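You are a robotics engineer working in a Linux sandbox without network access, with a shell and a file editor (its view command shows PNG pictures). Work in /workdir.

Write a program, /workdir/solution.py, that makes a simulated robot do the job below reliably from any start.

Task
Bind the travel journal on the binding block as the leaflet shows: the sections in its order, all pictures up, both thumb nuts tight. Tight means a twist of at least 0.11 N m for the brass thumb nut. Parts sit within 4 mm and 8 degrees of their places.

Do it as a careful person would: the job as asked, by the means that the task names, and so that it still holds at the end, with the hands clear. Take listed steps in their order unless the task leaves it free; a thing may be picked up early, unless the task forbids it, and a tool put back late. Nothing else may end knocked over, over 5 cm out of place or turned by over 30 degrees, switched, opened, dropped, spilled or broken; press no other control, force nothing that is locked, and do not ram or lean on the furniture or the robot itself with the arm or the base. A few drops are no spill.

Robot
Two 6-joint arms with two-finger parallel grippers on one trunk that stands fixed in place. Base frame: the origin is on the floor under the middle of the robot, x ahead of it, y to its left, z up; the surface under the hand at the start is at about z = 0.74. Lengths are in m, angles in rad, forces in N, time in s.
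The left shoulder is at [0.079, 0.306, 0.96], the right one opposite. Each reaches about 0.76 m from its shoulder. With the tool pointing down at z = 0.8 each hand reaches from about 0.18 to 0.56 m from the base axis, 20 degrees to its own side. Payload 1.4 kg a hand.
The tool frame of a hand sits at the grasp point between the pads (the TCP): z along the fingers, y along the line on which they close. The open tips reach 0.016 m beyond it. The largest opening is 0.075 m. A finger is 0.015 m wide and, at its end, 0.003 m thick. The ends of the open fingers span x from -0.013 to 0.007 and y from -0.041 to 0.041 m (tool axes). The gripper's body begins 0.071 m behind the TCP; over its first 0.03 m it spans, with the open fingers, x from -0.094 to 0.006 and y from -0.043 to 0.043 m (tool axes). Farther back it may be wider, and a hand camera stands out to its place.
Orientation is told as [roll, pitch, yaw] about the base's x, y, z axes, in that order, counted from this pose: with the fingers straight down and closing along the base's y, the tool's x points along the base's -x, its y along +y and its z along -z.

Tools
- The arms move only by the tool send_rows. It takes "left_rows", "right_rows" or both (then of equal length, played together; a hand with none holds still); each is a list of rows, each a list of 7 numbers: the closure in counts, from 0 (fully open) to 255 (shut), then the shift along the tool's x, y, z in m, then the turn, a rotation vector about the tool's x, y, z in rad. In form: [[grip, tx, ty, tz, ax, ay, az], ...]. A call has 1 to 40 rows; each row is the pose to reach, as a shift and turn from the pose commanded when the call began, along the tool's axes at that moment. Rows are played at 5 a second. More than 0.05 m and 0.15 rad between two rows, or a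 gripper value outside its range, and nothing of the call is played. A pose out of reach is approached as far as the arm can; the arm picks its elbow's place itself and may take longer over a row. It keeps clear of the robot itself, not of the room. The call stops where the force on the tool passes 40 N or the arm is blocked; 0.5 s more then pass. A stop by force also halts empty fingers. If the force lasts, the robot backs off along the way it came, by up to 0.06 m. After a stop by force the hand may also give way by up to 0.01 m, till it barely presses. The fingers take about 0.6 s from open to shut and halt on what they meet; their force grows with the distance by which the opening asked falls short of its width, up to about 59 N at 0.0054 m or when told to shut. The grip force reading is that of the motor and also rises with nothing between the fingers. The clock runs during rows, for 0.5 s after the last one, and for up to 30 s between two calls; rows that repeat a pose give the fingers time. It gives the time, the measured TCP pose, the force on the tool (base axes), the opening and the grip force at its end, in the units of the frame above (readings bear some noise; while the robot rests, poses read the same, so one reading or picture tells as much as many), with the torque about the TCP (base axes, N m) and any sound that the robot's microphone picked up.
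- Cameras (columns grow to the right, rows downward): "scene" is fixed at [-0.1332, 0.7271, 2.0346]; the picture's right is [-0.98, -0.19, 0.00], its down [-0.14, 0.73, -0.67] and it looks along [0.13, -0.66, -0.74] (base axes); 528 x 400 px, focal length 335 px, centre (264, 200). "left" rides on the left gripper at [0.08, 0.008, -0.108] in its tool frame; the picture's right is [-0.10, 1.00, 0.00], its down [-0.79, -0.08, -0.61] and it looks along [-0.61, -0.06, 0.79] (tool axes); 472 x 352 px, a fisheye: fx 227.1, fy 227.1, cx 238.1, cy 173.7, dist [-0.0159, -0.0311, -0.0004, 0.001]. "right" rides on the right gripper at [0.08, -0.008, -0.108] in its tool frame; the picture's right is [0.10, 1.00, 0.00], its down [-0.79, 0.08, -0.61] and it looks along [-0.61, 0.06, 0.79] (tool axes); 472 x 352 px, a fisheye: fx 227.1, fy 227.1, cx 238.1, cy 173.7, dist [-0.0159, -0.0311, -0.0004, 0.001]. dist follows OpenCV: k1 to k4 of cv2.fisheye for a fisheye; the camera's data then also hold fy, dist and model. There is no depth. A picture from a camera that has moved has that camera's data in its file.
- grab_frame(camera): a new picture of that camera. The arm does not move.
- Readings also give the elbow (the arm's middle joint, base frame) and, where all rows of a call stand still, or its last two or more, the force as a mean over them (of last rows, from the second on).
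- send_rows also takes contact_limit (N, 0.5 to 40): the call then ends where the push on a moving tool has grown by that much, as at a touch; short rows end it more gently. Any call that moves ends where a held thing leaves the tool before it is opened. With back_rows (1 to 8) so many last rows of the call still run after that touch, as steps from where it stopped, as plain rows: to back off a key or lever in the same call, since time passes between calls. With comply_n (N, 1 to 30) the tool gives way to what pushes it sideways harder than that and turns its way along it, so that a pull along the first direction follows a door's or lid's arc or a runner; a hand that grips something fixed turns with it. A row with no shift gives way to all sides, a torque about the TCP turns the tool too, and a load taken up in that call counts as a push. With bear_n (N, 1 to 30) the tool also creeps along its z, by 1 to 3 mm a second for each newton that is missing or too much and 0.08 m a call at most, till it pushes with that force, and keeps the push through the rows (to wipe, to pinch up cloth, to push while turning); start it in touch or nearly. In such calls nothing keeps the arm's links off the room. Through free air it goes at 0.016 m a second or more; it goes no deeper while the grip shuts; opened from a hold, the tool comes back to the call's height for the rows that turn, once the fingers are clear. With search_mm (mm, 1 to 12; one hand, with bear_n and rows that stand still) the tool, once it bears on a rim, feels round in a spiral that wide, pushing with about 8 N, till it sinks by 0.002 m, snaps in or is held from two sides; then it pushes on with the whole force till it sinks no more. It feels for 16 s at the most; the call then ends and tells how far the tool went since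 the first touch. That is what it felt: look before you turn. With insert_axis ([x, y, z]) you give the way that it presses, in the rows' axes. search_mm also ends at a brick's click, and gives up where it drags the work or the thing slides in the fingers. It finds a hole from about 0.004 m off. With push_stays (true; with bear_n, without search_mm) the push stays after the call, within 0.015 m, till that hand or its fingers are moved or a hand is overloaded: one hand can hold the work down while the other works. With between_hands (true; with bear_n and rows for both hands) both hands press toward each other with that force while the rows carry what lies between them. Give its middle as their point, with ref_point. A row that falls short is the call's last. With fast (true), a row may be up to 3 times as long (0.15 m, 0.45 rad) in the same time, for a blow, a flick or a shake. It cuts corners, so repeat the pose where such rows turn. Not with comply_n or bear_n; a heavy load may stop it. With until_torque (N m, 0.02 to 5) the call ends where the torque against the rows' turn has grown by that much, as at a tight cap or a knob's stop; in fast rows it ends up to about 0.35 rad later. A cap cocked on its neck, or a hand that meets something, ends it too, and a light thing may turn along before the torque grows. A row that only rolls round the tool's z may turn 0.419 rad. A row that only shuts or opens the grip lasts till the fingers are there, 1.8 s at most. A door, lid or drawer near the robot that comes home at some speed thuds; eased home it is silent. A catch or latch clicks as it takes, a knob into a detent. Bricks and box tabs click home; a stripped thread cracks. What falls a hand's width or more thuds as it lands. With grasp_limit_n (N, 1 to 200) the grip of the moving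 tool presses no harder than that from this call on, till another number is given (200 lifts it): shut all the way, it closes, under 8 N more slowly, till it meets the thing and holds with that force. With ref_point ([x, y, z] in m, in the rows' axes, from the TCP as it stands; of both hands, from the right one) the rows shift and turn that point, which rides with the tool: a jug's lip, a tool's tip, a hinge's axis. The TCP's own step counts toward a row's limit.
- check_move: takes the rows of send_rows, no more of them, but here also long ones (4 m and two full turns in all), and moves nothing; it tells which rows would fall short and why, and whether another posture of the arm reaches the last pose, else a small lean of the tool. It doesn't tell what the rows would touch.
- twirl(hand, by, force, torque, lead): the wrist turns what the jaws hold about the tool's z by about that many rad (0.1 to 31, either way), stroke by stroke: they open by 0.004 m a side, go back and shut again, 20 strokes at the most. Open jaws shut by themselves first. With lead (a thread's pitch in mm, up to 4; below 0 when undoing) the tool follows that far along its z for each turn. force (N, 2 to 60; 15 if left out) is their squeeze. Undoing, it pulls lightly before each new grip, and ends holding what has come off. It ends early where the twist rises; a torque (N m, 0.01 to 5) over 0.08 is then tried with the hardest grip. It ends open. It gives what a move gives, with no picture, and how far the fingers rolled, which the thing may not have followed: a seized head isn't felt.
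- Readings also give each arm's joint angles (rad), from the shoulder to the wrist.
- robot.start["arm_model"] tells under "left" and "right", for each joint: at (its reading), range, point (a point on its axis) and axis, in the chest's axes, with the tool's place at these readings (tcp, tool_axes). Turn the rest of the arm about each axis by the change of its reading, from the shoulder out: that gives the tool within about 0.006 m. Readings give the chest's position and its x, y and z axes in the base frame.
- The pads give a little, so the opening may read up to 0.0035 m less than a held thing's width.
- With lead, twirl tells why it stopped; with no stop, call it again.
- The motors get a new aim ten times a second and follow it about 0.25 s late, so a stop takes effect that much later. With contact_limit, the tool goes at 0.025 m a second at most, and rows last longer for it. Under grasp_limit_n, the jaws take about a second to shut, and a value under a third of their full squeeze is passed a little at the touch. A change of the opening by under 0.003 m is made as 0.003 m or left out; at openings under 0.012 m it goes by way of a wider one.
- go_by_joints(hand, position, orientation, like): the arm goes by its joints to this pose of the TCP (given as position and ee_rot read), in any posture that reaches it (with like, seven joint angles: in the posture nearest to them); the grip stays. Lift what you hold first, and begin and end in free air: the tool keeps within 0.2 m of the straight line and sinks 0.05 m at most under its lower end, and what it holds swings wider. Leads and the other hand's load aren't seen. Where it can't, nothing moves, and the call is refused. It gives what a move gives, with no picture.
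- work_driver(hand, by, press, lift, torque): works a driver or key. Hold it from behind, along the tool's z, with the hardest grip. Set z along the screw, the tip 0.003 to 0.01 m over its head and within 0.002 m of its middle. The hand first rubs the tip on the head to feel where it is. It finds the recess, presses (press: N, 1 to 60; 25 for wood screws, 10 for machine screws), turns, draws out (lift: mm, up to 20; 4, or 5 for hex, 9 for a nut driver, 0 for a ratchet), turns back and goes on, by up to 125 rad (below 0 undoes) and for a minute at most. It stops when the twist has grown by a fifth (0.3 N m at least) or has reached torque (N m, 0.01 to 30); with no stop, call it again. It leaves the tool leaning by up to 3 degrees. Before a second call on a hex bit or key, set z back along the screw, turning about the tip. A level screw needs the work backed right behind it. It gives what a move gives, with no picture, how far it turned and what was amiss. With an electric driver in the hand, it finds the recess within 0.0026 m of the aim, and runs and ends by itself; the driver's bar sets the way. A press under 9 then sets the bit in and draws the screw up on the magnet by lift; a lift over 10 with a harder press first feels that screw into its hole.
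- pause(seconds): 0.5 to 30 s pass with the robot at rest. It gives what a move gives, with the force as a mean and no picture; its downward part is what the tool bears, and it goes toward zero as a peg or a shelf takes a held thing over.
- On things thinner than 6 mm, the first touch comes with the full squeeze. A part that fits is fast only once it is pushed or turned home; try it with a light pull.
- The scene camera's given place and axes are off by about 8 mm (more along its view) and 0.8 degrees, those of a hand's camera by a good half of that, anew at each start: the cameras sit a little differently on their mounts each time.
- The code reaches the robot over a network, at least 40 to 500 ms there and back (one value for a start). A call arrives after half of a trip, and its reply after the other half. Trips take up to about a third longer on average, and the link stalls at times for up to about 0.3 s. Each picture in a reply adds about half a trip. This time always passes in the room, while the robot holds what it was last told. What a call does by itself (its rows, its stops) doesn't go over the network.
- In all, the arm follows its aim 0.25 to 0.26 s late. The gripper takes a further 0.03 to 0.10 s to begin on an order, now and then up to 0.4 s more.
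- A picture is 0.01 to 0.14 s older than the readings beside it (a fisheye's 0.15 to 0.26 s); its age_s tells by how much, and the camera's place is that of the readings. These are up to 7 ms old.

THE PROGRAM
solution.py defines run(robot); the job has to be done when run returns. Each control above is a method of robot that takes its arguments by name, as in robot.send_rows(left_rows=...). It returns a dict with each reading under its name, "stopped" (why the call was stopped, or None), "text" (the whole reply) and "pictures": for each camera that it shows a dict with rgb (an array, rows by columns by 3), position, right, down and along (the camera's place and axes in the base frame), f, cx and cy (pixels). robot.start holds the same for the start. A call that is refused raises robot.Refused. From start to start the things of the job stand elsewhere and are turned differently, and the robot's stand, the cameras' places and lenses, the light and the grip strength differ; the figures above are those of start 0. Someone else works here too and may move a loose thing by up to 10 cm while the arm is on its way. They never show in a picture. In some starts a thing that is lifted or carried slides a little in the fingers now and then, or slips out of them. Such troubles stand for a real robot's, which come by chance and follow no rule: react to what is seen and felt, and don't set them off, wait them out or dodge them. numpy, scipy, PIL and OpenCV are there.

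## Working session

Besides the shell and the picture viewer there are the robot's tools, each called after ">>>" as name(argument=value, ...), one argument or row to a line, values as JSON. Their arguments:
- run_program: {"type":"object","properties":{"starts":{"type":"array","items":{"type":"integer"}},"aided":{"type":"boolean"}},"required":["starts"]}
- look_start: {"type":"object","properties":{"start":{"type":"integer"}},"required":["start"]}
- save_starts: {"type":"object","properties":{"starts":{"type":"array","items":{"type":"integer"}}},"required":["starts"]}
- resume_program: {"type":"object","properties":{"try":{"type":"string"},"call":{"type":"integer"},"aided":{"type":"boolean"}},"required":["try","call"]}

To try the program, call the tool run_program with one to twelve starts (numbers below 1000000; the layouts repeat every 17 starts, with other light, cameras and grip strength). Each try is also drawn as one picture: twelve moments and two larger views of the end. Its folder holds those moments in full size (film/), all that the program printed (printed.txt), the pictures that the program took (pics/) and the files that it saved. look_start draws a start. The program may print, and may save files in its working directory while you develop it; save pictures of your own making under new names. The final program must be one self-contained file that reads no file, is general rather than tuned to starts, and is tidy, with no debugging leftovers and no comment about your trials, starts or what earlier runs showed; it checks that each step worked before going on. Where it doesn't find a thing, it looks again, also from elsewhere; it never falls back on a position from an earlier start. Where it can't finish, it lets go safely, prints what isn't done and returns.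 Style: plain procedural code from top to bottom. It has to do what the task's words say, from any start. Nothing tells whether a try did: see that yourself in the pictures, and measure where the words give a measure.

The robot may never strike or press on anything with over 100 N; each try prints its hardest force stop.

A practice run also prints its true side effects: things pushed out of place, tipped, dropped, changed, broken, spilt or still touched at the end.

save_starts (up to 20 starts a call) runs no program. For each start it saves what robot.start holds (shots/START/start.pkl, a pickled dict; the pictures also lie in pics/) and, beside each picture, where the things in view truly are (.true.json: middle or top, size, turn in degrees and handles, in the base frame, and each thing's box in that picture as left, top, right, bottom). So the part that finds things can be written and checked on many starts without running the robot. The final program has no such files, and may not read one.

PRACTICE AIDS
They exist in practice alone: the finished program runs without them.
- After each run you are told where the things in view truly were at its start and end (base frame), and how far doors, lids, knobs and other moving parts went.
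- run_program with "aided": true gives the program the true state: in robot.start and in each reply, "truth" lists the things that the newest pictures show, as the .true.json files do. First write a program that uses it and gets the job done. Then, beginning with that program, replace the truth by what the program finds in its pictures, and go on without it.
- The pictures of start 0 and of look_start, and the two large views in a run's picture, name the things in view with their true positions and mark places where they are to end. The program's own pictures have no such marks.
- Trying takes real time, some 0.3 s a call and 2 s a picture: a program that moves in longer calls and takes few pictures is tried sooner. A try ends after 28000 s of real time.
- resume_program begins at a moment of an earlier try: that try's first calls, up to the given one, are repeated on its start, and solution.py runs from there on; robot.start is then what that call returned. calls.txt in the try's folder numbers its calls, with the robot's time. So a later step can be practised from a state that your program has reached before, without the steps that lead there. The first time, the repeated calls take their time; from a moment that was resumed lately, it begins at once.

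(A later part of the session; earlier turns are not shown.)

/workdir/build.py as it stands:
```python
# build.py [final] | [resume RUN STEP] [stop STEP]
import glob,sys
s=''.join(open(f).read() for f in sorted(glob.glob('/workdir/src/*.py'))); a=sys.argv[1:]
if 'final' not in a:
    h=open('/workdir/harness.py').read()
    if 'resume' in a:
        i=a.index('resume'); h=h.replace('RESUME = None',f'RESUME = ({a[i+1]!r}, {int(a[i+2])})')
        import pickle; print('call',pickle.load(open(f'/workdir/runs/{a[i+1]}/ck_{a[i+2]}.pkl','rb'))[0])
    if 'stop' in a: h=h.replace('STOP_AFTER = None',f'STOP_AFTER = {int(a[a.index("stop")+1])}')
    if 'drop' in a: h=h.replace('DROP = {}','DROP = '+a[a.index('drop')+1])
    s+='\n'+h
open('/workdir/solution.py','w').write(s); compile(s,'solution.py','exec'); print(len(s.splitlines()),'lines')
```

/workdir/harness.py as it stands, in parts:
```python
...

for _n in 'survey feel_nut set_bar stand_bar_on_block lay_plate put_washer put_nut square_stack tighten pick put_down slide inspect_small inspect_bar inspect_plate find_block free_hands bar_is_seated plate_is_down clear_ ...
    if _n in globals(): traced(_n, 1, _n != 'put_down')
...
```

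```bash
cd /workdir; cp -r src src_bak_042; for s in 96 97 86; do echo == $s; sed -n '/forced drop of/,$p' runs/042_start$s/trace.txt | grep -h "inspect_bar ->\|inspect_small ->\|  pick bar\|pick ->\|!!\|rub_in\|bar_is_seated ->\|slide bar\|  see \|shut" | awk '{$2=""; printf "%s;", $0}' | sed 's/inspect_/i_/g; s/stand_bar_on_block/sb/g; s/ -> /:/g; s/  */ /g' | cut -c1-1900; echo; done
```

```text
== 96
122 !! set_bar: forced drop;131 i_small:True;138 i_bar:True;138 pick bar L c1.3 p[ 0. 0. 28.] t45 r0 y-176 via<354.3 91.7 775.0 y-105.0 l0.0>;141 see bar:None;141 pick:False;147 i_small:True;154 i_bar:True;154 pick bar L c1.8 p[ 0. 0. 28.] t30 r0 y-179 via<354.8 93.7 776.3 y-105.0 l8.6>;157 see bar:<364.6 21.4 777.7 y-69.5 l83.8>;161 shut:40.5;163 pick:True;166 see block 0.12:<353.2 91.6 767.2 y97.8 l0.0>;176 i_small:True;176 i_bar:True;176 pick bar L c0.0 p[ 0. 0. 40.] t8 r0 y-0;178 see bar:<357.0 91.4 770.0 y-103.0 l0.5>;180 shut:40.5;182 pick:True;187 see block 0.12:<354.7 91.2 769.7 y97.7 l0.0>;192 rub_in:True;195 see block:<355.3 91.3 770.6 y97.7 l0.0>;198 see block:<355.2 91.6 768.8 y97.8 l0.0>;198 bar_is_seated:True;

== 97
75 !! set_bar: forced drop;82 i_small:True;88 i_bar:True;88 pick bar L c1.5 p[ 0. 0. 28.] t-30 r-0 y0 via<458.4 122.2 775.0 y-60.0 l0.0>;90 see bar:<457.3 198.4 779.2 y91.9 l83.5>;92 shut:40.7;94 pick:True;97 see block 0.12:None;99 see block 0.12:None;102 see block 0.12:None;105 see block 0.12:None;106 !! look_at_block: the block is not where it was;117 see block 0.12:<459.6 121.5 771.0 y-87.6 l0.0>;121 i_small:True;127 i_bar:True;127 pick bar L c1.5 p[ 0. 0. 28.] t-30 r-0 y2 via<459.6 121.5 775.0 y-60.0 l0.0>;129 see bar:<454.7 197.7 778.9 y107.1 l83.9>;131 shut:40.5;133 pick:True;136 see block 0.12:None;138 see block 0.12:None;141 see block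 0.12:None;144 see block 0.12:<459.4 121.6 766.5 y-87.4 l0.0>;155 i_small:False;161 i_bar:True;161 pick bar L c3.4 p[ 0. -18. 28.] t-25 r0 y20 via<459.7 121.4 775.0 y-15.0 l0.0>;163 see bar:<513.6 129.5 768.4 y159.9 l89.0>;168 shut:4.4;170 pick:True;173 see block 0.12:None;175 see block 0.12:None;178 see block 0.12:None;181 see block 0.12:<459.6 120.7 768.8 y-87.6 l0.0>;192 i_small:True;198 i_bar:True;198 pick bar L c4.8 p[ 0. 0. 28.] t15 r-0 y-179 via<452.7 109.3 785.0 y60.0 l83.0>;200 see bar:<493.7 116.5 770.6 y5.8 l63.8>;202 shut:40.3;204 pick:True;206 see block 0.12:<459.3 121.5 771.3 y-87.8 l0.0>;216 i_small:True;222 i_bar:True;222 pick bar L c1.4 p[ 0. 0. 28.] t-30 r-0 y1 via<459.7 121.3 775.0 y-60.0 l0.0>;224 see bar:<450.5 111.2 779.0 y-112.6 l83.0>;227 shut:40.7;229 pick:True;232 see block 0.12:None;234 see block 0.12:None;237 see block 0.12:None;240 see block 0.12:<458.9 121.6 767.0 y-87.2 l0.0>;251 i_small:True;251 i_bar:True;251 pick bar L c0.0 p[ 0. 0. 40.] t8 r0 y180;253 see bar:<455.1 120.8 770.0 y121.6 l1.0>;255 shut:40.5;257 pick:True;262 see block 0.12:<458.2 121.7 769.7 y-87.7 l0.0>;265 rub_in:True;268 see block:<459.5 120.9 771.3 y-87.7 l0.0>;271 see block:<460.1 121.1 769.4 y-87.7 l0.0>;271 bar_is_seated:True

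== 86
75 !! set_bar: forced drop;84 i_small:False;90 i_bar:True;90 pick bar L c5.0 p[0. 0. 2.] t50 r-0 y180 via<427.1 8.9 785.0 y-60.0 l83.0>;92 see bar:<413.2 111.3 775.7 y-71.4 l50.2>;95 shut:52.9;97 pick:True;99 see block 0.12:<420.3 20.6 769.6 y-90.2 l0.0>;109 i_small:True;115 i_bar:True;115 pick bar L c1.4 p[ 0. 0. 28.] t45 r-0 y180 via<420.2 20.8 775.0 y-105.0 l0.0>;117 see bar:<425.4 12.2 779.0 y-60.7 l83.4>;121 shut:40.3;123 pick:True;126 see block 0.12:<420.2 21.3 767.1 y-90.0 l0.0>;136 i_small:True;136 i_bar:True;136 pick bar L c0.1 p[ 0. 0. 40.] t8 r0 y-0;138 see bar:<418.1 20.2 770.0 y-103.0 l0.7>;142 shut:40.6;144 pick:True;149 see block 0.12:<420.6 20.3 769.8 y-90.0 l0.0>;155 rub_in:True;158 see block:<420.5 20.1 770.7 y-90.2 l0.0>;161 see block:<420.7 20.3 769.1 y-90.1 l0.0>;161 bar_is_seated:True;
```

```bash
cd /workdir && cat src/10_geometry.py src/30_arms.py
```

```text
"""Bind the travel journal: post bar, back cover, sections, front cover, washers, thumb nuts."""
from itertools import product
from types import SimpleNamespace as Record

import cv2
import numpy as np
from scipy.optimize import linear_sum_assignment
from scipy.spatial.transform import Rotation

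# ---------------------------------------------------------------- poses and arm kinematics

HANDS = ("left", "right")
SIDE = {"left": 1.0, "right": -1.0}
TOOL_DOWN = np.diag([-1.0, 1.0, -1.0])
UP = np.array([0.0, 0.0, 1.0])

# Both arms' joint angles are kept in the right arm's sense.
JOINT_LOW = np.array([-1.2, -1.4, 0.55, -1.49, 0.2, -2.02])
JOINT_HIGH = np.array([1.2, 2.0, 2.9, 1.49, 2.94, 2.02])
SHOULDER_X, SHOULDER_Y, SHOULDER_Z, SHOULDER_OUT = 0.06, 0.3, 0.96, 0.02
UPPER_ARM, FOREARM, FOREARM_RISE, WRIST_DROP = 0.264, 0.245, 0.06, 0.074
WRIST_TO_TCP = np.array([0.044, 0.0, 0.1662])
BEAM_FRONT, BEAM_BOTTOM, BEAM_TOP = 0.149, 0.796, 0.853


def unit(v):
    v = np.asarray(v, float)
    return v / (np.linalg.norm(v, axis=-1, keepdims=True) + 1e-12)


def wrap(angle):
    return (angle + np.pi) % (2 * np.pi) - np.pi


def turn(w):
    """Rotation matrix of a rotation vector."""
    return cv2.Rodrigues(np.array(w, float))[0]


def turn_of(R):
    """Rotation vector of a rotation matrix."""
    return Rotation.from_matrix(R).as_rotvec()


def pose(p=(0, 0, 0), R=None):
    T = np.eye(4)
    T[:3, 3] = p
    if R is not None:
        T[:3, :3] = R
    return T


def flat_pose(x, y, z, yaw):
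    return pose((x, y, z), turn((0, 0, yaw)))


def yaw_of(T):
    return np.arctan2(T[1, 0], T[0, 0])


def inverse(T):
    return pose(-T[:3, :3].T @ T[:3, 3], T[:3, :3].T)


def apply(T, points):
    """Points moved by a pose, or by each of many poses."""
    points = np.asarray(points, float)
    shift = T[..., :3, 3] if points.ndim == 1 or T.ndim == 2 else T[..., None, :3, 3]
    return points @ np.swapaxes(T[..., :3, :3], -1, -2) + shift


def shifted(T, d):
    """The pose moved by d in the base frame."""
    T = T.copy()
    T[..., :3, 3] += d
    return T


def nudged(T, d):
    """The pose moved by d[:3] and turned by d[3:] about its own origin, in the outer frame's axes."""
    return pose(T[:3, 3] + d[:3], turn(d[3:]) @ T[:3, :3])


def difference(A, B):
    """The six numbers by which nudged() takes B to A."""
    return np.r_[A[:3, 3] - B[:3, 3], turn_of(A[:3, :3] @ B[:3, :3].T)]


def between(A, B, share):
    return nudged(A, share * difference(B, A))


def distance(A, B):
    """Level distance between two poses."""
    return np.linalg.norm(A[:2, 3] - B[:2, 3])


def about(axis, angles):
    """Rotation matrices about one of the three axes."""
    R = np.tile(np.eye(3), np.shape(angles) + (1, 1))
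    i, j = (axis + 1) % 3, (axis + 2) % 3
    R[..., i, i] = R[..., j, j] = np.cos(angles)
    R[..., j, i], R[..., i, j] = np.sin(angles), -np.sin(angles)
    return R


def chain(hand, q):
    """Tool poses for joint angles, and each joint's axis and a point on it."""
    R = about(2, q[..., 0])
    base = np.array([SHOULDER_X, SIDE[hand] * SHOULDER_Y, SHOULDER_Z])
    across = R[..., 1]
    shoulder = base + R[..., 0] * SHOULDER_OUT
    R = R @ about(1, q[..., 1])
    elbow = shoulder + R[..., 2] * UPPER_ARM
    R = R @ about(1, q[..., 2] - np.pi / 2)
    wrist = elbow + R @ (FOREARM, 0, FOREARM_RISE)
    R = R @ about(1, q[..., 3] - np.pi / 2)
    centre = wrist - R[..., 2] * WRIST_DROP
    swing = -R[..., 0]
    R = R @ about(0, np.pi / 2 - q[..., 4]) @ about(2, -q[..., 5]) @ TOOL_DOWN
    T = np.tile(np.eye(4), q.shape[:-1] + (1, 1))
    T[..., :3, :3], T[..., :3, 3] = R, centre + R @ WRIST_TO_TCP
    return T, [UP, across, across, across, swing, R[..., 2]], [base, shoulder, elbow, wrist, centre, centre]


def forward(hand, q):
    return chain(hand, q)[0]


def jacobian(hand, q):
    T, axes, points = chain(hand, q)
    return np.vstack([np.cross(axes, T[:3, 3] - points).T, np.transpose(axes)])


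def joints_for(hand, T):
    """Elbow-up joint angles for tool poses; an elbow angle below zero means too far."""
    centre = apply(T, -WRIST_TO_TCP) - (SHOULDER_X, SIDE[hand] * SHOULDER_Y, SHOULDER_Z)
    q1 = np.arctan2(centre[..., 1], centre[..., 0])
    c, s, R = np.cos(q1)[..., None], np.sin(q1)[..., None], T[..., :3, :3] @ TOOL_DOWN
    ahead, aside = c * R[..., 0, :] + s * R[..., 1, :], c * R[..., 1, :] - s * R[..., 0, :]
    pitch = np.arctan2(ahead[..., 2], R[..., 2, 2])
    out = np.hypot(centre[..., 0], centre[..., 1]) - SHOULDER_OUT + WRIST_DROP * np.sin(pitch)
    up = centre[..., 2] + WRIST_DROP * np.cos(pitch)
    fore = np.hypot(FOREARM, FOREARM_RISE)
    cosine = (out ** 2 + up ** 2 - UPPER_ARM ** 2 - fore ** 2) / (2 * UPPER_ARM * fore)
    bend = np.arccos(np.clip(cosine, -1, 1))
    q2 = np.arctan2(out, up) - np.arctan2(fore * np.sin(bend), UPPER_ARM + fore * np.cos(bend))
    q3 = bend + np.arctan2(FOREARM_RISE, FOREARM) - 10 * np.maximum(cosine - 1, 0)
    return np.stack([q1, q2, q3, wrap(pitch - q2 - q3 + np.pi), np.arccos(np.clip(-aside[..., 2], -1, 1)),
                     -np.arctan2(aside[..., 0], aside[..., 1])], -1)


def read_joints(reply, hand):
    """The six joints that move; the third of the seven readings never does, and the left arm's are mirrored."""
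    q = np.delete(reply[hand + "_joint angles"], 2)
    return q * (-1, 1, 1, 1, -1, -1) + (0, 0, 0, 0, np.pi, 0) if hand == "left" else q


# ---------------------------------------------------------------- moving the soft arms

FULL_OPENING = 0.075
GEAR_PLAY = 1e-3 * np.array([2.8, 0, 0, 0.5, 1.6, 1.1])
WORK_POSTURE = np.array([0.0, 0.6, 1.55, 1.0, np.pi / 2, 0.0])
JOINT_GIVE = 1e-3 * np.array([0, 7.0, -5.6, -17.0, -13.6, 0])


def camera_pose(picture):
    axes = np.array([picture["right"], picture["down"], picture["along"]]).T
    return pose(picture["position"], turn(turn_of(axes)))


def new_arm(hand, start):
    q, picture = read_joints(start, hand), start["pictures"][hand]
    tool = forward(hand, q)
    mount = inverse(tool) @ camera_pose(picture)
    return Record(hand=hand, q=q, joints=start[hand + "_joint angles"], play=np.zeros(6), command=tool, calls=0, sense=np.zeros(6),
                  gap=FULL_OPENING, opening=FULL_OPENING, twist=0.0, berth=0.022, held=None, mount=mount,
                  lens=make_lens(picture), gains=np.ones(3), offsets=np.zeros(6), shift=np.zeros(3), wrist=np.eye(4))


def tool_at(arm, q):
    """Where the fingers truly are when the joints read q."""
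    return shifted(forward(arm.hand, q + arm.offsets + JOINT_GIVE * (q - WORK_POSTURE)), arm.shift) @ arm.wrist


def tool_of(arm):
    return tool_at(arm, arm.q + arm.play)


def joints_at(arm, T):
    q = joints_for(arm.hand, shifted(T @ inverse(arm.wrist), -arm.shift)) - arm.offsets
    return WORK_POSTURE + (q - WORK_POSTURE) / (1 + JOINT_GIVE)


def joint_room(q):
    """How far the joint nearest to its limit is from it."""
    return np.minimum(q - JOINT_LOW, JOINT_HIGH - q).min(-1)


def body_room(arm, q, gap=FULL_OPENING):
    """How far the hand may still come toward the robot's crossbeam and shoulders."""
    tips = gap / 2 + 0.0035
    corners = [(x, side * y, z) for side in (1, -1) for x, y, z in (
        (0.006, tips, 0.016), (-0.006, tips, 0.016), (0.006, tips + 0.014, -0.035), (-0.114, 0.045, -0.035), (0.095, 0.012, -0.121),
        (-0.053, 0.063, -0.054), (0.001, 0.063, -0.054), (-0.053, 0.063, -0.067), (0.001, 0.063, -0.067))]
    x, y, z = np.moveaxis(apply(forward(arm.hand, q), corners), -1, 0)
    beam = np.linalg.norm(np.maximum([x - BEAM_FRONT, np.abs(y) - 0.426, z - BEAM_TOP, BEAM_BOTTOM - z], 0), axis=0)
    shoulder = np.linalg.norm([x - SHOULDER_X, np.abs(y) - SHOULDER_Y, np.maximum(z - 1.0, 0)], axis=0) - 0.05
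    return np.minimum(beam, shoulder).min(-1) - arm.berth


def room_at(arm, poses, gap=FULL_OPENING):
    """The joint angles for many poses, and the room that is left there; a millimetre from the body counts as 0.02 rad."""
    q = joints_at(arm, poses)
    room = joint_room(q)
    near = (poses[..., 0, 3] < 0.35) & (room > -0.1)
    room[near] = np.minimum(room[near], 20 * body_room(arm, q[near], gap))
    return q, room


def friction(hand, q):
    """How far each joint sags past its command, and how far it trails it."""
    wrist = chain(hand, q)[2][4]
    out = np.hypot(wrist[0] - SHOULDER_X, wrist[1] - SIDE[hand] * SHOULDER_Y) - 0.4
    return (1e-3 * np.array([0, 3 + 12 * out, 2.5, 0, 0, 0]),
            1e-3 * np.array([5.8, 22.5 + 62 * out, 12.5, 9, 10, 8.5]))


def take_up_play(arm, q):
    arm.play = np.clip(arm.play - (q - arm.q), -GEAR_PLAY, GEAR_PLAY)
    arm.q = q


def take_readings(job, reply):
    for hand, arm in job.arms.items():
        take_up_play(arm, read_joints(reply, hand))
        arm.joints, arm.opening, arm.twist = reply[hand + "_joint angles"], reply[hand + "_opening"], reply[hand + "_ft_torque"][2]


def resting_command(arm):
    """The commanded pose under which the joints stay where they are."""
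    return forward(arm.hand, np.clip(arm.q - friction(arm.hand, arm.q)[0], JOINT_LOW - 0.03, JOINT_HIGH + 0.03))


def pin_command(job, arm):
    """Commands the pose that the arm has, so that the commanded pose is known again: a stop resets it, and it drifts."""
    T = resting_command(arm)
    angles = Rotation.from_matrix(T[:3, :3] @ TOOL_DOWN).as_euler("xyz")
    try:
        reply = job.robot.go_by_joints(hand=arm.hand, position=T[:3, 3].tolist(), orientation=angles.tolist(), like=list(arm.joints))
    except job.robot.Refused:
        return
    take_readings(job, reply)
    arm.command, arm.sense, arm.calls = T, np.zeros(6), 0


def send(job, arm, commands, **options):
    """Plays commanded poses, one a row. Returns why the robot stopped, or None."""
    poses = [arm.command]
    for T in commands:
        step = difference(T, poses[-1])
        count = int(max(np.linalg.norm(step[:3]) / 0.048, np.linalg.norm(step[3:]) / 0.145)) + 1
        poses += [between(poses[-1], T, k / count) for k in range(1, count + 1)]
    grip = float(np.clip(255 * (1 - arm.gap / FULL_OPENING), 0, 255))
    poses = poses[1:]
    while poses:
        rows = []
        for T in poses[:40]:
            relative = inverse(arm.command) @ T
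            rows.append([grip] + relative[:3, 3].tolist() + turn_of(relative[:3, :3]).tolist())
            if np.linalg.norm(rows[-1][4:]) > 2.8:
                break
        reply = job.robot.send_rows(**{arm.hand + "_rows": rows}, **options)
        arm.command, poses, arm.calls = poses[len(rows) - 1], poses[len(rows):], arm.calls + 1
        take_readings(job, reply)
        if reply["stopped"] or "out of reach" in reply["text"]:
            arm.berth += 0.003 * ("robot's body" in reply["text"])
            for each in job.arms.values():
                each.command = resting_command(each)
                pin_command(job, each)
            return reply["stopped"] or "a pose was out of reach"
    return None


def command_for(arm, motors):
    return forward(arm.hand, np.clip(motors, JOINT_LOW - (0, 0, 0.1, 0.04, 0.04, 0.035), JOINT_HIGH + 0.035))


def follow(job, arm, path, rest=2, **options):
    """Leads the arm along joint angles, commanding each joint ahead by its friction."""
    level, sense = arm.q + arm.play, np.zeros(6)
    levels, senses = [level], [sense]
    for q in path:
        moving = np.abs(q - level) > 0.002
        sense = np.where(moving, np.sign(q - level), sense)
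        level = np.where(moving | (sense * (q - level) > 0), q, level)
        levels.append(level)
        senses.append(sense)
    commands = []
    for level, sense, coming in zip(levels, senses, senses[1:] + senses[-1:]):
        sag, band = friction(arm.hand, level)
        lead = np.where(coming != sense, 0.7 * coming, sense)
        motor = level + np.where(lead == 0, -arm.play, lead * (band + GEAR_PLAY))
        commands.append(command_for(arm, motor - sag))
    for level in levels[1:len(levels) // 2]:
        take_up_play(arm, level)
    arm.sense = senses[-1]
    stopped = send(job, arm, commands + commands[-1:] * rest, **options)
    if stopped:
        raise RuntimeError("the %s arm was stopped: %s" % (arm.hand, stopped))


def eased(length, limit):
    """Shares of a way, one a row, that start and end gently; length and limit are in the same unit."""
    count = int(np.ceil(length / limit))
    steps = np.minimum(np.minimum(np.arange(1, count + 3), np.arange(count + 2, 0, -1)) ** 1.5 / 5, 1)
    return np.cumsum(steps) / steps.sum()


def straight_path(arm, start, goal, speed):
    step = difference(goal, start)
    length = max(np.linalg.norm(step[:3]), 0.2 * np.linalg.norm(step[3:]), 1e-6)
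    return [joints_at(arm, between(start, goal, share)) for share in eased(length, speed / 5)]


def move(job, arm, *goals, speed=0.05, rest=2):
    """Moves the fingers in straight lines through the poses."""
    path, start = [], tool_of(arm)
    for goal in goals:
        path += straight_path(arm, start, goal, speed)
        start = goal
    if min(joint_room(q) for q in path) < min(-0.06, joint_room(arm.q) - 0.03):
        raise RuntimeError("a pose is out of the %s arm's reach" % arm.hand)
    follow(job, arm, path, rest)


def sunk(arm, q, point, height):
    """The joint angles at which the shoulder alone has brought a point of the tool to this height."""
    for _ in range(3):
        at = apply(tool_at(arm, q), point)
        q = q + np.eye(6)[1] * (at[2] - height) / (bearing(arm, at)[1] - 0.02)
    return q


def correction(q, slopes, error, movers):
    """A small step of the joints that takes an error away; those that are of little use are left alone."""
    give = movers * np.array([0.005, 0.012, 0.008, 0.02, 0.02, 0.03]) ** 2
    for _ in range(3):
        step = give * (slopes.T @ np.linalg.solve(slopes * give @ slopes.T + np.eye(6), error))
        stuck = np.where(step > 0, q + step > JOINT_HIGH + 0.02, q + step < JOINT_LOW - 0.02)
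        give = np.where(stuck | (np.linalg.norm(slopes * step, axis=0) < 0.35), 0, give)
    return np.where(give > 0, step, 0)


def settle(job, arm, goal, point=(0, 0, 0.012), within=(0.0007, 0.001, 0.02, 0.012), tries=5, ahead=False):
    """Corrects what friction left: within holds the level, height, tilt and turn errors allowed at a point of the tool.

    The wrist does it if it can, as it moves more finely. With ahead, the goal is to be met when the shoulder sinks.
    """
    allowed = np.array(within)[[0, 0, 1, 2, 2, 3]]
    goal = goal @ pose(point)

    def miss(q):
        return difference(goal, tool_at(arm, sunk(arm, q, point, goal[2, 3]) if ahead else q) @ pose(point)) / allowed

    for attempt in range(tries + 1):
        q = arm.q + arm.play
        error = miss(q)
        worst = max(np.hypot(*error[:2]), np.abs(error[2:]).max())
        if attempt == tries or worst < 1:
            return worst
        slopes = np.array([(error - miss(q + 1e-4 * e)) / 1e-4 for e in np.eye(6)]).T
        step = correction(q, slopes, error, np.array([0, not ahead, 0, 1, 1, 1]))
        if np.abs(error - slopes @ step).max() > 0.8:
            step = correction(q, slopes, error, np.array([1, not ahead, 1, 1, 1, 1]))
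        sag, band = friction(arm.hand, q)
        sense = np.sign(step)
        fresh = q + step - sag + sense * (band + GEAR_PLAY)
        further = np.clip(joints_for(arm.hand, arm.command) + 0.9 * step, fresh - 0.008, fresh + 0.008)
        motors = np.where(sense == 0, arm.q - sag, np.where(sense == arm.sense, further, fresh))
        arm.sense = sense
        stopped = send(job, arm, [command_for(arm, motors)] * 3)
        if stopped:
            raise RuntimeError("the %s arm was stopped: %s" % (arm.hand, stopped))


def set_grip(job, arm, gap, force=None, rows=2):
    """Opens or shuts the fingers to a gap while the joints stay where they are."""
    arm.gap, arm.sense = gap, np.zeros(6)
    send(job, arm, [resting_command(arm)] * rows, **({"grasp_limit_n": force} if force else {}))


def look(job, arm):
    image = balanced(job.robot.grab_frame(camera=arm.hand)["pictures"][arm.hand]["rgb"] / GREY, arm.gains)
    return placed(Record(arm=arm, q=arm.q + arm.play, lens=arm.lens, image=image, gilding=gilding(image),
                         clear=clear_mask(arm.lens, arm.mount, arm.opening)))


def placed(view):
    """Sets the view's camera pose by what is now known of the arm."""
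    view.T = tool_at(view.arm, view.q) @ view.arm.mount
    return view


# ---------------------------------------------------------------- learning where the hands truly are

# Per arm: six joint offsets, the fingers' error in the work posture, and a shift and turn of the hand.
ERROR_SPREAD = np.array([0.012, 0.018, 0.018, 0.06, 0.04, 0.06, 0.003, 0.003, 0.008] + [0.0012] * 3 + [0.006] * 3)
POSE_NOISE = np.diag([0.0007] * 3 + [0.004] * 3) ** 2


def set_errors(arm, errors):
    arm.offsets = errors[:6]
    arm.shift = errors[6:9] + (forward(arm.hand, WORK_POSTURE) - forward(arm.hand, WORK_POSTURE + arm.offsets))[:3, 3]
    arm.wrist = pose(errors[9:12], turn(errors[12:]))


def note_sighting(job, view, fit, place):
    """Keeps a sighting of a thing that lies level; place is shared by all sightings of it at that spot."""
    weight = fit.info @ np.linalg.inv(3 * np.eye(6) + POSE_NOISE @ fit.info)
    job.sightings.append(Record(arm=view.arm, q=view.q, seen=inverse(view.T @ inverse(view.arm.mount)) @ fit.T,
                                weight=(weight + weight.T) / 2, place=place))


def calibrate(job, rounds=2):
    """Finds the arms' errors and the things' places that agree best with all sightings."""
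    places = list({id(s.place): s.place for s in job.sightings}.values())
    column = {id(place): 30 + 3 * k for k, place in enumerate(places)}
    home = {hand: jacobian(hand, WORK_POSTURE)[:3] for hand in HANDS}
    prior = np.r_[np.tile(ERROR_SPREAD, 2), np.tile((0.007, 0.007, 0.07), len(places))] ** -2.0
    for _ in range(rounds):
        normal, slope = np.diag(prior), -prior * np.r_[job.errors, np.zeros(3 * len(places))]
        for s in job.sightings:
            _, axes, points = chain(s.arm.hand, s.q + s.arm.offsets)
            tool = tool_at(s.arm, s.q)
            thing, R = tool @ s.seen, tool[:3, :3]
            slopes = np.zeros((6, 18))
            slopes[:, :6] = np.vstack([np.cross(axes, thing[:3, 3] - s.arm.shift - points).T - home[s.arm.hand], np.transpose(axes)])
            slopes[:3, 6:9], slopes[:3, 9:12] = np.eye(3), R
            slopes[:, 12:15] = np.vstack([np.cross(R.T, thing[:3, 3] - tool[:3, 3]).T, R])
            slopes[[0, 1, 5], [15, 16, 17]] = -1
            error = difference(s.place.T, thing)
            weight = s.weight / (1 + error @ s.weight @ error / 25)
            at = np.r_[15 * HANDS.index(s.arm.hand) + np.arange(15), column[id(s.place)] + np.arange(3)]
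            normal[np.ix_(at, at)] += slopes.T @ weight @ slopes
            slope[at] += slopes.T @ weight @ error
        step = np.linalg.solve(normal, slope)
        job.errors = job.errors + step[:30]
        for k, hand in enumerate(HANDS):
            set_errors(job.arms[hand], job.errors[15 * k:15 * k + 15])
        for place in places:
            x, y, yaw = step[column[id(place)]:][:3]
            place.T = nudged(place.T, np.array([x, y, 0, 0, 0, yaw]))
```

```bash
cd /workdir && cat > lint.py <<'E'
import ast,re,sys,collections
s=open('solution.py').read(); t=ast.parse(s)
words=collections.Counter(n.id for n in ast.walk(t) if isinstance(n,ast.Name) and isinstance(n.ctx,ast.Load))
for n in t.body:
    names=[]
    if isinstance(n,(ast.FunctionDef,ast.ClassDef)): names=[n.name]
    if isinstance(n,ast.Assign): names=[x.id for g in n.targets for x in ast.walk(g) if isinstance(x,ast.Name)]
    if isinstance(n,(ast.Import,ast.ImportFrom)): names=[(a.asname or a.name) for a in n.names]
    for k in names:
        if not words[k] and k!='run': print('unused',k)
for f in [n for n in ast.walk(t) if isinstance(n,ast.FunctionDef)]:
    st={x.id for x in ast.walk(f) if isinstance(x,ast.Name) and isinstance(x.ctx,ast.Store)}|{a.arg for a in f.args.args}
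    ld={x.id for x in ast.walk(f) if isinstance(x,ast.Name) and isinstance(x.ctx,ast.Load)}
    if st-ld-{'_'}: print('unused local',f.name,st-ld-{'_'})
d=collections.Counter(n.name for n in t.body if isinstance(n,ast.FunctionDef)); print('dups',[k for k,v in d.items() if v>1])
L=s.splitlines(); print(len(L),'lines; longest',max(map(len,L)),'over 130:',sum(len(l)>130 for l in L),'over 120:',sum(len(l)>120 for l in L))
print([l.strip()[:90] for l in L if re.search(r'print\(|open\(|pickle|truth|debug|trial|sleep',l)])
E
python build.py final && python lint.py; python -m black --version; python -m yapf --version; python -m autopep8 --version
```

```text
2846 lines
unused local see_held {'job'}
dups []
2846 lines; longest 153 over 130: 35 over 120: 88
['print("The journal is bound.")', 'print("Stopped, as %s. Not done: %s." % (error, "; ".join(step[0] for step in steps)))', 'print("The hands are not clear, as %s." % error)']
python3.13: No module named black
python3.13: No module named yapf
python3.13: No module named autopep8
```

```bash
cd /workdir && cat src/50_survey.py; sed -n 1,124p src/40_models.py; sed -n 172,232p src/40_models.py; sed -n 243,321p src/20_camera.py
```

```text
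# ---------------------------------------------------------------- finding the things

FLAT_THINGS = ["block"] + list(PAINTS)
WASHERS, NUTS = ["first washer", "second washer"], ["first nut", "second nut"]
ROUGH = np.array([0.01, 0.01, 0.01, 0.05, 0.05, 0.1])
CLOSE = np.array([0.004, 0.004, 0.002, 0.01, 0.01, 0.03])
LEVEL = np.array([0.004, 0.004, 0.001, 0.005, 0.005, 0.05])


def learn_mount(job, arm):
    """Finds where the camera sits on the hand, with the fingers held up against the wall."""
    side = SIDE[arm.hand]
    for yaw, pitch in ((0.6, -1.1), (0.2, -1.1), (0.8, -0.6)):
        travel(job, arm, pose((0.45, 0.41 * side, 1.13), turn((0, 0, yaw * side)) @ turn((0, pitch, 0)) @ TOOL_DOWN), rest=1)
        mount, support = find_mount(look(job, arm), arm.mount, arm.opening)
        if support > 0.8:
            arm.mount = mount
            return
    raise RuntimeError("the %s camera does not show its fingers clearly" % arm.hand)


def survey_poses(hand):
    side = SIDE[hand]
    return [hand_pose(x, y * side, z, yaw * side, pitch, roll * side) for x, y, z, yaw, pitch, roll in (
        (0.55, 0.38, 0.91, 0.0, -0.35, 0.0), (0.40, 0.38, 0.90, 0.3, 0.0, 0.0), (0.24, 0.36, 0.90, 0.0, 0.1, 0.0),
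        (0.24, 0.10, 0.90, -0.5, 0.1, 0.0), (0.40, 0.17, 0.89, 0.0, 0.0, -0.2), (0.56, 0.14, 0.91, -0.2, -0.45, 0.0),
        (0.48, 0.15, 0.89, -1.5, 0.0, 0.0))]


def thing_at(T, level=False, sure=True):
    """What is known of a thing: level if it lies flat at a known height, sure if it needs no new look."""
    return Record(T=T, level=level, sure=sure, on_block=None)


def top_height(name):
    return BLOCK_Z if name == "block" else REST_Z + thickness(name)


def levelled(T, z):
    return flat_pose(T[0, 3], T[1, 3], z, yaw_of(T))


def same_place(A, B):
    return distance(A, B) < 0.045 and abs(wrap(yaw_of(A) - yaw_of(B))) < 0.25


def evidence(sightings):
    return sum(fit.count * fit.support ** 4 for _, fit in sightings)


def sightings_at(views, name, T):
    """The views that show a flat thing at T, each with its fit."""
    fits = [(view, fit_outline(placed(view), T, outline_of(name), CLOSE, (4, 2.5, 2))) for view in views if distance(view.T, T) < 0.35]
    return [(view, fit) for view, fit in fits if fit.support > 0.6 and fit.seen > 0.45]


def calibrate_roughly(job, views):
    """Takes for each coloured thing the place that most views agree on, and calibrates the arms by them."""
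    for name in ["block", "front"] + list(SECTION_PAINTS):
        sightings = [(view, spot_flat(placed(view), name, top_height(name), ROUGH)) for view in views]
        sightings = [(view, fit) for view, fit in sightings if fit]
        groups = [[(view, fit) for view, fit in sightings if same_place(fit.T, lead.T)] for _, lead in sightings]
        if groups:
            group = max(groups, key=evidence)
            job.things[name] = thing_at(levelled(max(group, key=lambda s: s[1].count)[1].T, top_height(name)), level=True)
            for view, fit in group:
                note_sighting(job, view, fit, job.things[name])
    calibrate(job, 5)


def place_flat_things(job, views):
    """Keeps or finds for each flat thing a place that the views bear out, and calibrates the arms by them."""
    job.sightings = []
    for name in FLAT_THINGS:
        places = [job.things.pop(name).T] if name in job.things else []
        if not places or evidence(sightings_at(views, name, places[0])) < 60:
            fits = [spot_flat(placed(view), name, top_height(name), ROUGH * (1, 1, 0.2, 0.2, 0.2, 1)) for view in views]
            places += [levelled(fit.T @ flat_pose(0, 0, 0, yaw), top_height(name)) for fit in fits if fit for yaw in (0, np.pi)]
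        T, sightings = max(((T, sightings_at(views, name, T)) for T in places), key=lambda s: evidence(s[1]), default=(None, []))
        if evidence(sightings) > 60:
            job.things[name] = thing_at(T, level=True)
            for view, fit in sightings:
                note_sighting(job, view, fit, job.things[name])
    calibrate(job, 3)


def balance_colours(arm, views):
    """Takes a camera's colour cast, as the table shows it, out of these views and all later ones."""
    plans = [from_above(view, TABLE_Z, 0.01, farthest=0.42) for view in views]
    colours = np.vstack([plan.image[plan.clear > 0] for plan in plans])
    table = colours[like_paint(TABLE_PAINT, 0.5, 1.45, 0.12)(colours) > 0.4]
    if len(table) > 500:
        gains = np.clip(TABLE_PAINT / GREY / np.median(table, 0), 0.82, 1.22)
        arm.gains = arm.gains * gains
        for view in views:
            view.image = balanced(view.image, gains)


def survey_views(job, offset=(0, 0, 0)):
    views = []
    for arm in job.arms.values():
        arm.gap, own = FULL_OPENING, []
        for T in survey_poses(arm.hand):
            travel(job, arm, within_reach(arm, shifted(T, offset)))
            own.append(look(job, arm))
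        if not job.things:
            balance_colours(arm, own)
        views += own
    return views


def past_load(view):
    """The view without what the held thing hides."""
    held = view.arm.held
    return view if held is None else without(view, apply(tool_at(view.arm, view.q) @ held.T, corners_of(held.name)))


def past_things(job, view, names):
    """The view without what these things hide; of a bar in its pocket only that shows which stands out of the stack."""
    for name in names:
        thing = job.things[name]
        covered = BLOCK_Z + stack_height(job) if name == "bar" and thing.on_block is not None else 0
        for box in boxes_of(name):
            corners = apply(thing.T, box_corners(*box))
            if corners[:, 2].max() > covered:
                view = without(view, np.maximum(corners, (-9, -9, covered)))
    return view


def small_places(job, views, kind, hidden):
    """Where the views show parts of this kind, apart from the hidden things."""
    views = [past_things(job, view, hidden) for view in views]
    return agreed_places([(view, fit) for view in views for fit in spot_small(view, kind)], kind)


def read_order(job, views):
    """The sections from the bottom up, by the numbered colours on the block."""
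    names, misses = list(SECTION_PAINTS), np.zeros((len(SWATCHES), len(SECTION_PAINTS)))
    for view in views:
        fit = fit_outline(view, job.things["block"].T, outline_of("block"), CLOSE, (4, 2.5, 2))
        for k, swatch in enumerate(SWATCHES if fit.support > 0.6 else ()):
            points = apply(fit.T, swatch + patch(-0.003, 0.003, -0.002, 0.002, 0.002))
            colour = colour_at(view, points)
            if colour is not None and np.linalg.norm(points[0] - view.T[:3, 3]) < 0.33:
                unlike = paint_misses(colour)
                misses[k] += [np.log1p(unlike[name]) for name in names]
    if (misses.sum(1) == 0).any():
        raise RuntimeError("the order of the sections cannot be read")
    return [names[k] for k in linear_sum_assignment(misses)[1]]


def survey(job):
    """Calibrates the arms and finds the things."""
    for arm in job.arms.values():
        pin_command(job, arm)
    for arm in job.arms.values():
        learn_mount(job, arm)
    views = []
    for offset in ((0, 0, 0), (0.05, -0.04, 0.02), (-0.03, 0.05, -0.01)):
        views += survey_views(job, offset)
        if len(job.things) < 5:
            calibrate_roughly(job, views)
        place_flat_things(job, views)
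        missing = [name for name in FLAT_THINGS if name not in job.things]
        if not missing:
            break
    if missing:
        raise RuntimeError("not found: " + ", ".join(missing))
    job.rests = {name: levelled(job.things[name].T, REST_Z) for name in PAINTS}
    for view in views:
        note_bare_table(job, placed(view))
    for kind, names in (("bar", ["bar"]), ("nut", NUTS), ("washer", WASHERS)):
        for name, place in zip(names, small_places(job, views, kind, list(job.things))):
            job.things[name] = thing_at(place.T, sure=False)
    job.order = read_order(job, views + [look_at(job, job.things["block"].T[:3, 3], 0.08)])


def new_job(robot):
    return Record(robot=robot, arms={hand: new_arm(hand, robot.start) for hand in HANDS}, sightings=[],
                  errors=np.zeros(30), things={}, rests={}, bare=np.zeros(TABLE_POINTS.shape[:2]), failed_grasps=[], handled=set())


# ---------------------------------------------------------------- what the things look like

TABLE_Z, REST_Z, BLOCK_Z = 0.74, 0.754, 0.77
SECTION_PAINTS = {"purple": (150, 97, 180), "yellow": (250, 202, 46), "teal": (53, 161, 152), "red": (232, 66, 54),
                  "green": (94, 156, 58), "pink": (262, 182, 199), "blue": (66, 98, 179), "orange": (264, 155, 66)}
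PAINTS = dict(SECTION_PAINTS, back=(66, 58, 53), front=(148, 82, 42))
LIKE = {name: like_paint(np.array(colour), spread=0.08) for name, colour in PAINTS.items()}
MATT_PAINTS = dict(PAINTS, pink=(255, 143, 160), orange=(255, 127, 32))
LIKE_NEAR = {name: like_paint(np.array(colour), 0.3, 1.6, 0.08, (0, 45, 70)) if name in SECTION_PAINTS else
             like_paint(np.array(colour), 0.45, 1.6, 0.08, (0, 45, 70, 95, 120)) for name, colour in MATT_PAINTS.items()}
LIKE_WOOD = like_paint(np.array((225, 172, 113)), 0.62, 1.4, 0.07)
LIKE_PAPER = like_paint(np.array((250, 236, 205)), 0.7, 1.4, 0.12)

# A plate is a section or a cover. Its frame lies in the middle of its top, x from the holes to the free end.
PLATE_HALF = np.array([0.085, 0.0279])
HOLES = np.array([(-0.073, 0.018, 0), (-0.073, -0.018, 0)])
NEAR_SIGHT = 0.16  # within this distance the paper in a section's side shows apart from its paint
PICTURES = dict({name: (-0.0225, 0.0783, -0.0203, 0.0203) for name in SECTION_PAINTS}, front=(0.0377, 0.0725, -0.024, 0.024))


def thickness(name):
    return 0.004 if name in SECTION_PAINTS else 0.0035


def box_edges(u0, u1, v0, v1, z, sense, like, sigma=0.35, trim=0.002):
    """The four sides of a level rectangle; sense is 1 where like() rates its inside and -1 its outside."""
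    return [line_edge((u0 + trim, v0, z), (u1 - trim, v0, z), (0, -sense, 0), like, sigma=sigma),
            line_edge((u0 + trim, v1, z), (u1 - trim, v1, z), (0, sense, 0), like, sigma=sigma),
            line_edge((u0, v0 + trim, z), (u0, v1 - trim, z), (-sense, 0, 0), like, sigma=sigma),
            line_edge((u1, v0 + trim, z), (u1, v1 - trim, z), (sense, 0, 0), like, sigma=sigma)]


def plate_outline(name, holes=True):
    like, (length, width) = LIKE_NEAR[name], PLATE_HALF

    def outline(eye):
        edges = box_edges(-length, length, -width, width, 0, 1, like)
        for edge in edges:
            facing = (eye - edge.points[0]) @ edge.outward[0] / max(eye[2], 0.01)
            if facing > 0:
                edge.sigma = 0.35 + min(1.5 * facing, 1.0)
                if name == "back":
                    edge.points[:, 2] = -0.003
                elif name != "front":
                    blurred = np.linalg.norm(eye - edge.points, axis=1) > NEAR_SIGHT * facing / np.hypot(1, facing)
                    edge.points[:, 2] = np.where(blurred, -0.003 * (edge.points[:, 0] > -0.05), -0.0005)
        if holes:
            edges += [arc_edge(hole, 0.0033, np.arange(8) * np.pi / 4, -1, like, 0.5) for hole in HOLES]
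        if name in PICTURES:
            edges += box_edges(*PICTURES[name], 0, -1, like)
        return edges
    return outline


def plate_marks(name):
    points = patch(-0.081, 0.081, -0.024, 0.024)
    marks = [(LIKE[name], border(-0.092, 0.092, -0.036, 0.036), -0.7)]
    if name in PICTURES:
        u0, u1, _, v1 = PICTURES[name]
        printed = (points[:, 0] > u0 - 0.002) & (points[:, 0] < u1 + 0.002) & (np.abs(points[:, 1]) < v1 + 0.002)
        marks.append((LIKE[name], points[printed][::2], -0.4))
        points = points[~printed]
    return [(LIKE[name], points, 1.0)] + marks


# The block's frame is that of a plate's underside when the plate lies in its place.
BLOCK_HALF, BLOCK_BASE = np.array([0.102, 0.05]), -0.012
POCKET = pose((-0.073, 0, -0.004))
POCKET_HALF = np.array([0.0099, 0.028])
SWATCHES = np.array([(-0.0801 + 0.02405 * k, -0.0407, BLOCK_BASE + 0.0004) for k in range(8)])


def facing(edges, eye, least):
    """Those edges whose outer side the eye is on."""
    return [e for e in edges if (eye - e.points[0]) @ e.outward[0] > least]


def block_outline(bare):
    def outline(eye):
        length, width = BLOCK_HALF
        rim = box_edges(-length, length, -width, width, BLOCK_BASE - 0.0005, 1, like_brighter)[1:]
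        edges = [e for e in rim if not facing([e], eye, 0.004)]
        for u, v, z in SWATCHES:
            edges += box_edges(u - 0.0068, u + 0.0068, v - 0.0058, v + 0.0058, z, -1, like_brighter, 0.4)
        if bare:
            (u, _, _), (du, dv) = POCKET[:3, 3], POCKET_HALF
            edges += facing(box_edges(u - du, u + du, -dv, dv, 0, -1, like_brighter, 0.3), eye, 0.004)
            edges += facing(box_edges(-0.09, 0, -0.03, 0.03, 0, 1, like_brighter, 0.3)[2:3], eye, 0.02)
        return edges
    return outline


def block_marks():
    digits = SWATCHES - (0.012, 0, 0)
    return [(LIKE_WOOD, patch(-0.096, 0.096, -0.022, 0.044, 0.011), 1.0), (LIKE_WOOD, SWATCHES, -0.3),
            (LIKE_PAPER, np.vstack([digits + (0, v, 0) for v in (-0.004, 0.004)]), 0.4),
            (LIKE_WOOD, border(-0.115, 0.115, -0.063, 0.063), -0.8)]


# The bar's frame lies in the middle of its underside, a nut's and a washer's in their middle; z is the bore.
BAR_HALF, BAR_THICKNESS, BAR_CENTRE = np.array([0.009, 0.027]), 0.004, 0.014
POST_Y, POST_RADIUS, POST_TOP, POST_FLAT = 0.018, 0.0027, 0.06, 0.0012
NUT_RADIUS, NUT_HEIGHT = 0.0076, 0.013
WASHER_RADIUS, WASHER_HEIGHT = 0.009, 0.005
RING_SIZE = {"nut": (NUT_RADIUS, NUT_HEIGHT / 2), "washer": (WASHER_RADIUS, WASHER_HEIGHT / 2)}


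def box_corners(low, high):
    return np.array([(x, y, z) for x in (low[0], high[0]) for y in (low[1], high[1]) for z in (low[2], high[2])])


def rod_edges(centre, radius, z0, z1, eye, like, sigma=0.35):
    """The two sides of an upright rod as the eye sees them."""
    across = np.cross(UP, unit((eye - centre) * (1, 1, 0)))
    return [line_edge(centre + s * radius * across + z0 * UP, centre + s * radius * across + z1 * UP, s * across,
                      like, 0.003, sigma) for s in (1, -1)]


def arc_toward(eye, count, span):
    return np.arctan2(eye[1], eye[0]) + np.linspace(-span, span, count)


def kind_of(name):
    return "plate" if name in PAINTS else name.split()[-1]


def outline_of(name):
    if name in PAINTS:
        return plate_outline(name)
    return {"block": block_outline(True), "bar": bar_outline, "nut": nut_outline, "washer": washer_outline}[kind_of(name)]


def boxes_of(name):
    """Boxes, each as its lowest and highest corner, that hold a thing."""
    if name in PAINTS:
        return [(np.r_[-PLATE_HALF, -thickness(name)], np.r_[PLATE_HALF, 0])]
    if name == "block":
        return [(np.r_[-BLOCK_HALF, TABLE_Z - BLOCK_Z], np.r_[BLOCK_HALF, BLOCK_BASE]),
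                ((-0.09, -0.034, BLOCK_BASE), (-0.057, 0.034, 0)), ((-0.057, -0.022, BLOCK_BASE), (0.087, 0.022, 0))]
    if name == "bar":
        return [(np.r_[-BAR_HALF, 0], np.r_[BAR_HALF, BAR_THICKNESS])] + [
            ((-POST_RADIUS, y - POST_RADIUS, 0), (POST_RADIUS, y + POST_RADIUS, POST_TOP)) for y in (POST_Y, -POST_Y)]
    half = np.array(RING_SIZE[kind_of(name)])[[0, 0, 1]]
    return [(-half, half)]


def corners_of(name):
    return np.vstack([box_corners(*box) for box in boxes_of(name)])


def paint_misses(colour):
    """How unlike each paint a colour is, allowing for more or less light and for sheen."""
    gains, sheens = [a.reshape(-1, 1) for a in np.meshgrid(np.geomspace(0.55, 1.7, 40), np.arange(-30, 61, 5))]
    odd = (np.log(gains[:, 0]) / 0.2) ** 2 + (sheens[:, 0] / 15) ** 2
    return {name: ((((np.clip(gains * paint + sheens, 0, 255) - colour) / (4 + 0.025 * colour)) ** 2).sum(1) + odd).min()
            for name, paint in PAINTS.items()}


def colour_at(view, points):
    """The middle colour at those points that the view shows, or None."""
    pixels = project(view, points)
    shown = sample(view.clear, pixels) > 0.99
    return np.median(sample(view.image, pixels)[shown], 0) * GREY if shown.sum() >= 4 else None


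def has_paint(view, T, name):
    colour = colour_at(view, apply(T, plate_marks(name)[0][1]))
    misses = paint_misses(colour) if colour is not None else None
    return misses is not None and misses[name] < min(misses.values()) + 3


def spot_flat(view, name, z, spread):
    """Looks all over a picture for the block or a plate that lies at about this height."""
    plan = from_above(view, z + (BLOCK_BASE / 2 if name == "block" else 0), 0.0025)
    marks, fits = block_marks() if name == "block" else plate_marks(name), []
    yaws, count, slips = np.arange(48) * np.pi / 24, 2, [(0, 0, 0)]
    if name == "back":  # it looks alike from both ends, and much like its own shadow
        yaws, count, slips = yaws[:24], 3, patch(-0.015, 0.015, -0.012, 0.012, 0.013)
    for T in match_pattern(plan, marks, yaws, count):
        T[2, 3] = z
        fits += [fit_outline(view, T @ pose(slip), outline_of(name), spread, (10, 7, 5, 3, 2, 2)) for slip in slips]
    fits = [fit for fit in fits if fit.support > 0.6 and fit.seen > 0.55 and (name == "block" or has_paint(view, fit.T, name))]
    return max(fits, key=worth, default=None)

def finger_edges(opening):
    edges = []
    for sign in (1, -1):
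        corners = (FINGER_OUTLINE + (0, opening / 2, 0)) * (1, sign, 1)
        outward = [(0, sign, 0), (0, sign, 0), (0, 0, 1), (0, -sign, 0), (0, -sign, 0), (0, -sign, 0)]
        for a, b, out in zip(corners[:-1], corners[1:], outward):
            trim = 0.08 if np.linalg.norm(b - a) > 0.004 else 0.1
            edges.append(line_edge(a + trim * (b - a), b - trim * (b - a), out, like_darker, 0.003))
    return edges


def find_mount(view, nominal, opening):
    """The camera's true place on its hand, from the fingers in a picture with a light background."""
    own = Record(image=view.image, lens=view.lens, T=np.eye(4), clear=np.ones(view.image.shape[:2], np.float32))
    edges = finger_edges(opening)
    lever = np.eye(6)
    lever[:3, 3:] = np.cross(np.eye(3), inverse(nominal)[:3, 3]).T
    spread = lever @ np.diag([0.0035] * 3 + [0.005] * 3) ** 2 @ lever.T
    fit = fit_outline(own, inverse(nominal), lambda eye: edges, spread, (18, 12, 8, 5, 3, 2, 2))
    return inverse(fit.T), fit.support


# ---------------------------------------------------------------- searching a picture for a flat pattern

WORK_AREA = np.array([[0.12, -0.66], [0.86, 0.66]])


def patch(u0, u1, v0, v1, step=0.008):
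    """Points spread over a rectangle."""
    u, v = np.meshgrid(*[np.linspace(a, b, 1 + int(round((b - a) / step))) for a, b in ((u0, u1), (v0, v1))])
    return np.stack([u.ravel(), v.ravel(), 0 * u.ravel()], 1)


def border(u0, u1, v0, v1, step=0.012):
    return np.vstack([patch(u0, u1, v0, v0, step), patch(u0, u1, v1, v1, step),
                      patch(u0, u0, v0, v1, step), patch(u1, u1, v0, v1, step)])


def from_above(view, z, cell, area=WORK_AREA, farthest=0.5):
    """The picture laid out on the level plane at height z, without what the robot's crossbeam hides."""
    low = np.maximum(area[0], view.T[:2, 3] - farthest)
    high = np.maximum(np.minimum(area[1], view.T[:2, 3] + farthest), low + 4 * cell)
    x, y = np.meshgrid(np.arange(low[0], high[0], cell), np.arange(low[1], high[1], cell), indexing="ij")
    points = np.stack([x, y, np.full(x.shape, z)], -1)
    pixels = project(view, points)
    clear = (sample(view.clear, pixels) > 0.99) & (np.linalg.norm(points - view.T[:3, 3], axis=-1) < farthest)
    for height in (BEAM_BOTTOM, BEAM_TOP):
        clear &= x + (view.T[0, 3] - x) * (height - z) / (view.T[2, 3] - z) > BEAM_FRONT + 0.005
    return Record(image=sample(view.image, pixels), clear=clear.astype(np.float32), points=points, cell=cell)


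def match_pattern(plan, marks, yaws, count=2, stride=2):
    """The best flat poses of a pattern in a plan. Each mark is a colour rating, its points and its weight."""
    maps = [rate(plan.image) * plan.clear for rate, _, _ in marks]
    size = np.linalg.norm(marks[0][1], axis=1).max()
    box = 2 * int(size / plan.cell) + 1
    filled = cv2.boxFilter(maps[0], -1, (box, box), normalize=False, borderType=cv2.BORDER_CONSTANT) * plan.cell ** 2
    spots = np.argwhere(filled[::stride, ::stride] > 0.25 * len(marks[0][1]) * 0.008 ** 2) * stride
    if not len(spots):
        return []
    pad = int(max(np.linalg.norm(points, axis=1).max() for _, points, _ in marks) / plan.cell) + 2
    width = plan.clear.shape[1] + 2 * pad
    clear, maps = np.pad(plan.clear, pad).ravel(), [np.pad(m, pad).ravel() for m in maps]
    origins = (spots + pad) @ (width, 1)
    scores = np.zeros((len(spots), len(yaws)))
    for k, yaw in enumerate(yaws):
        for values, (_, points, weight) in zip(maps, marks):
            at = origins[:, None] + np.round((points @ turn((0, 0, yaw)).T)[:, :2] / plan.cell).astype(int) @ (width, 1)
            seen = clear[at].mean(1)
            scores[:, k] += weight * values[at].mean(1) / np.maximum(seen, 0.65 if weight > 0 else 0.3)
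    found = []
    for _ in range(count):
        spot, k = np.unravel_index(scores.argmax(), scores.shape)
        if scores[spot, k] > 0.3:
            found.append(flat_pose(*plan.points[tuple(spots[spot])], yaws[k]))
        near = np.linalg.norm(spots - spots[spot], axis=1) * plan.cell < 0.6 * size
        scores[np.ix_(near, np.abs(wrap(yaws - yaws[k])) < 0.7)] = 0
    return found
```

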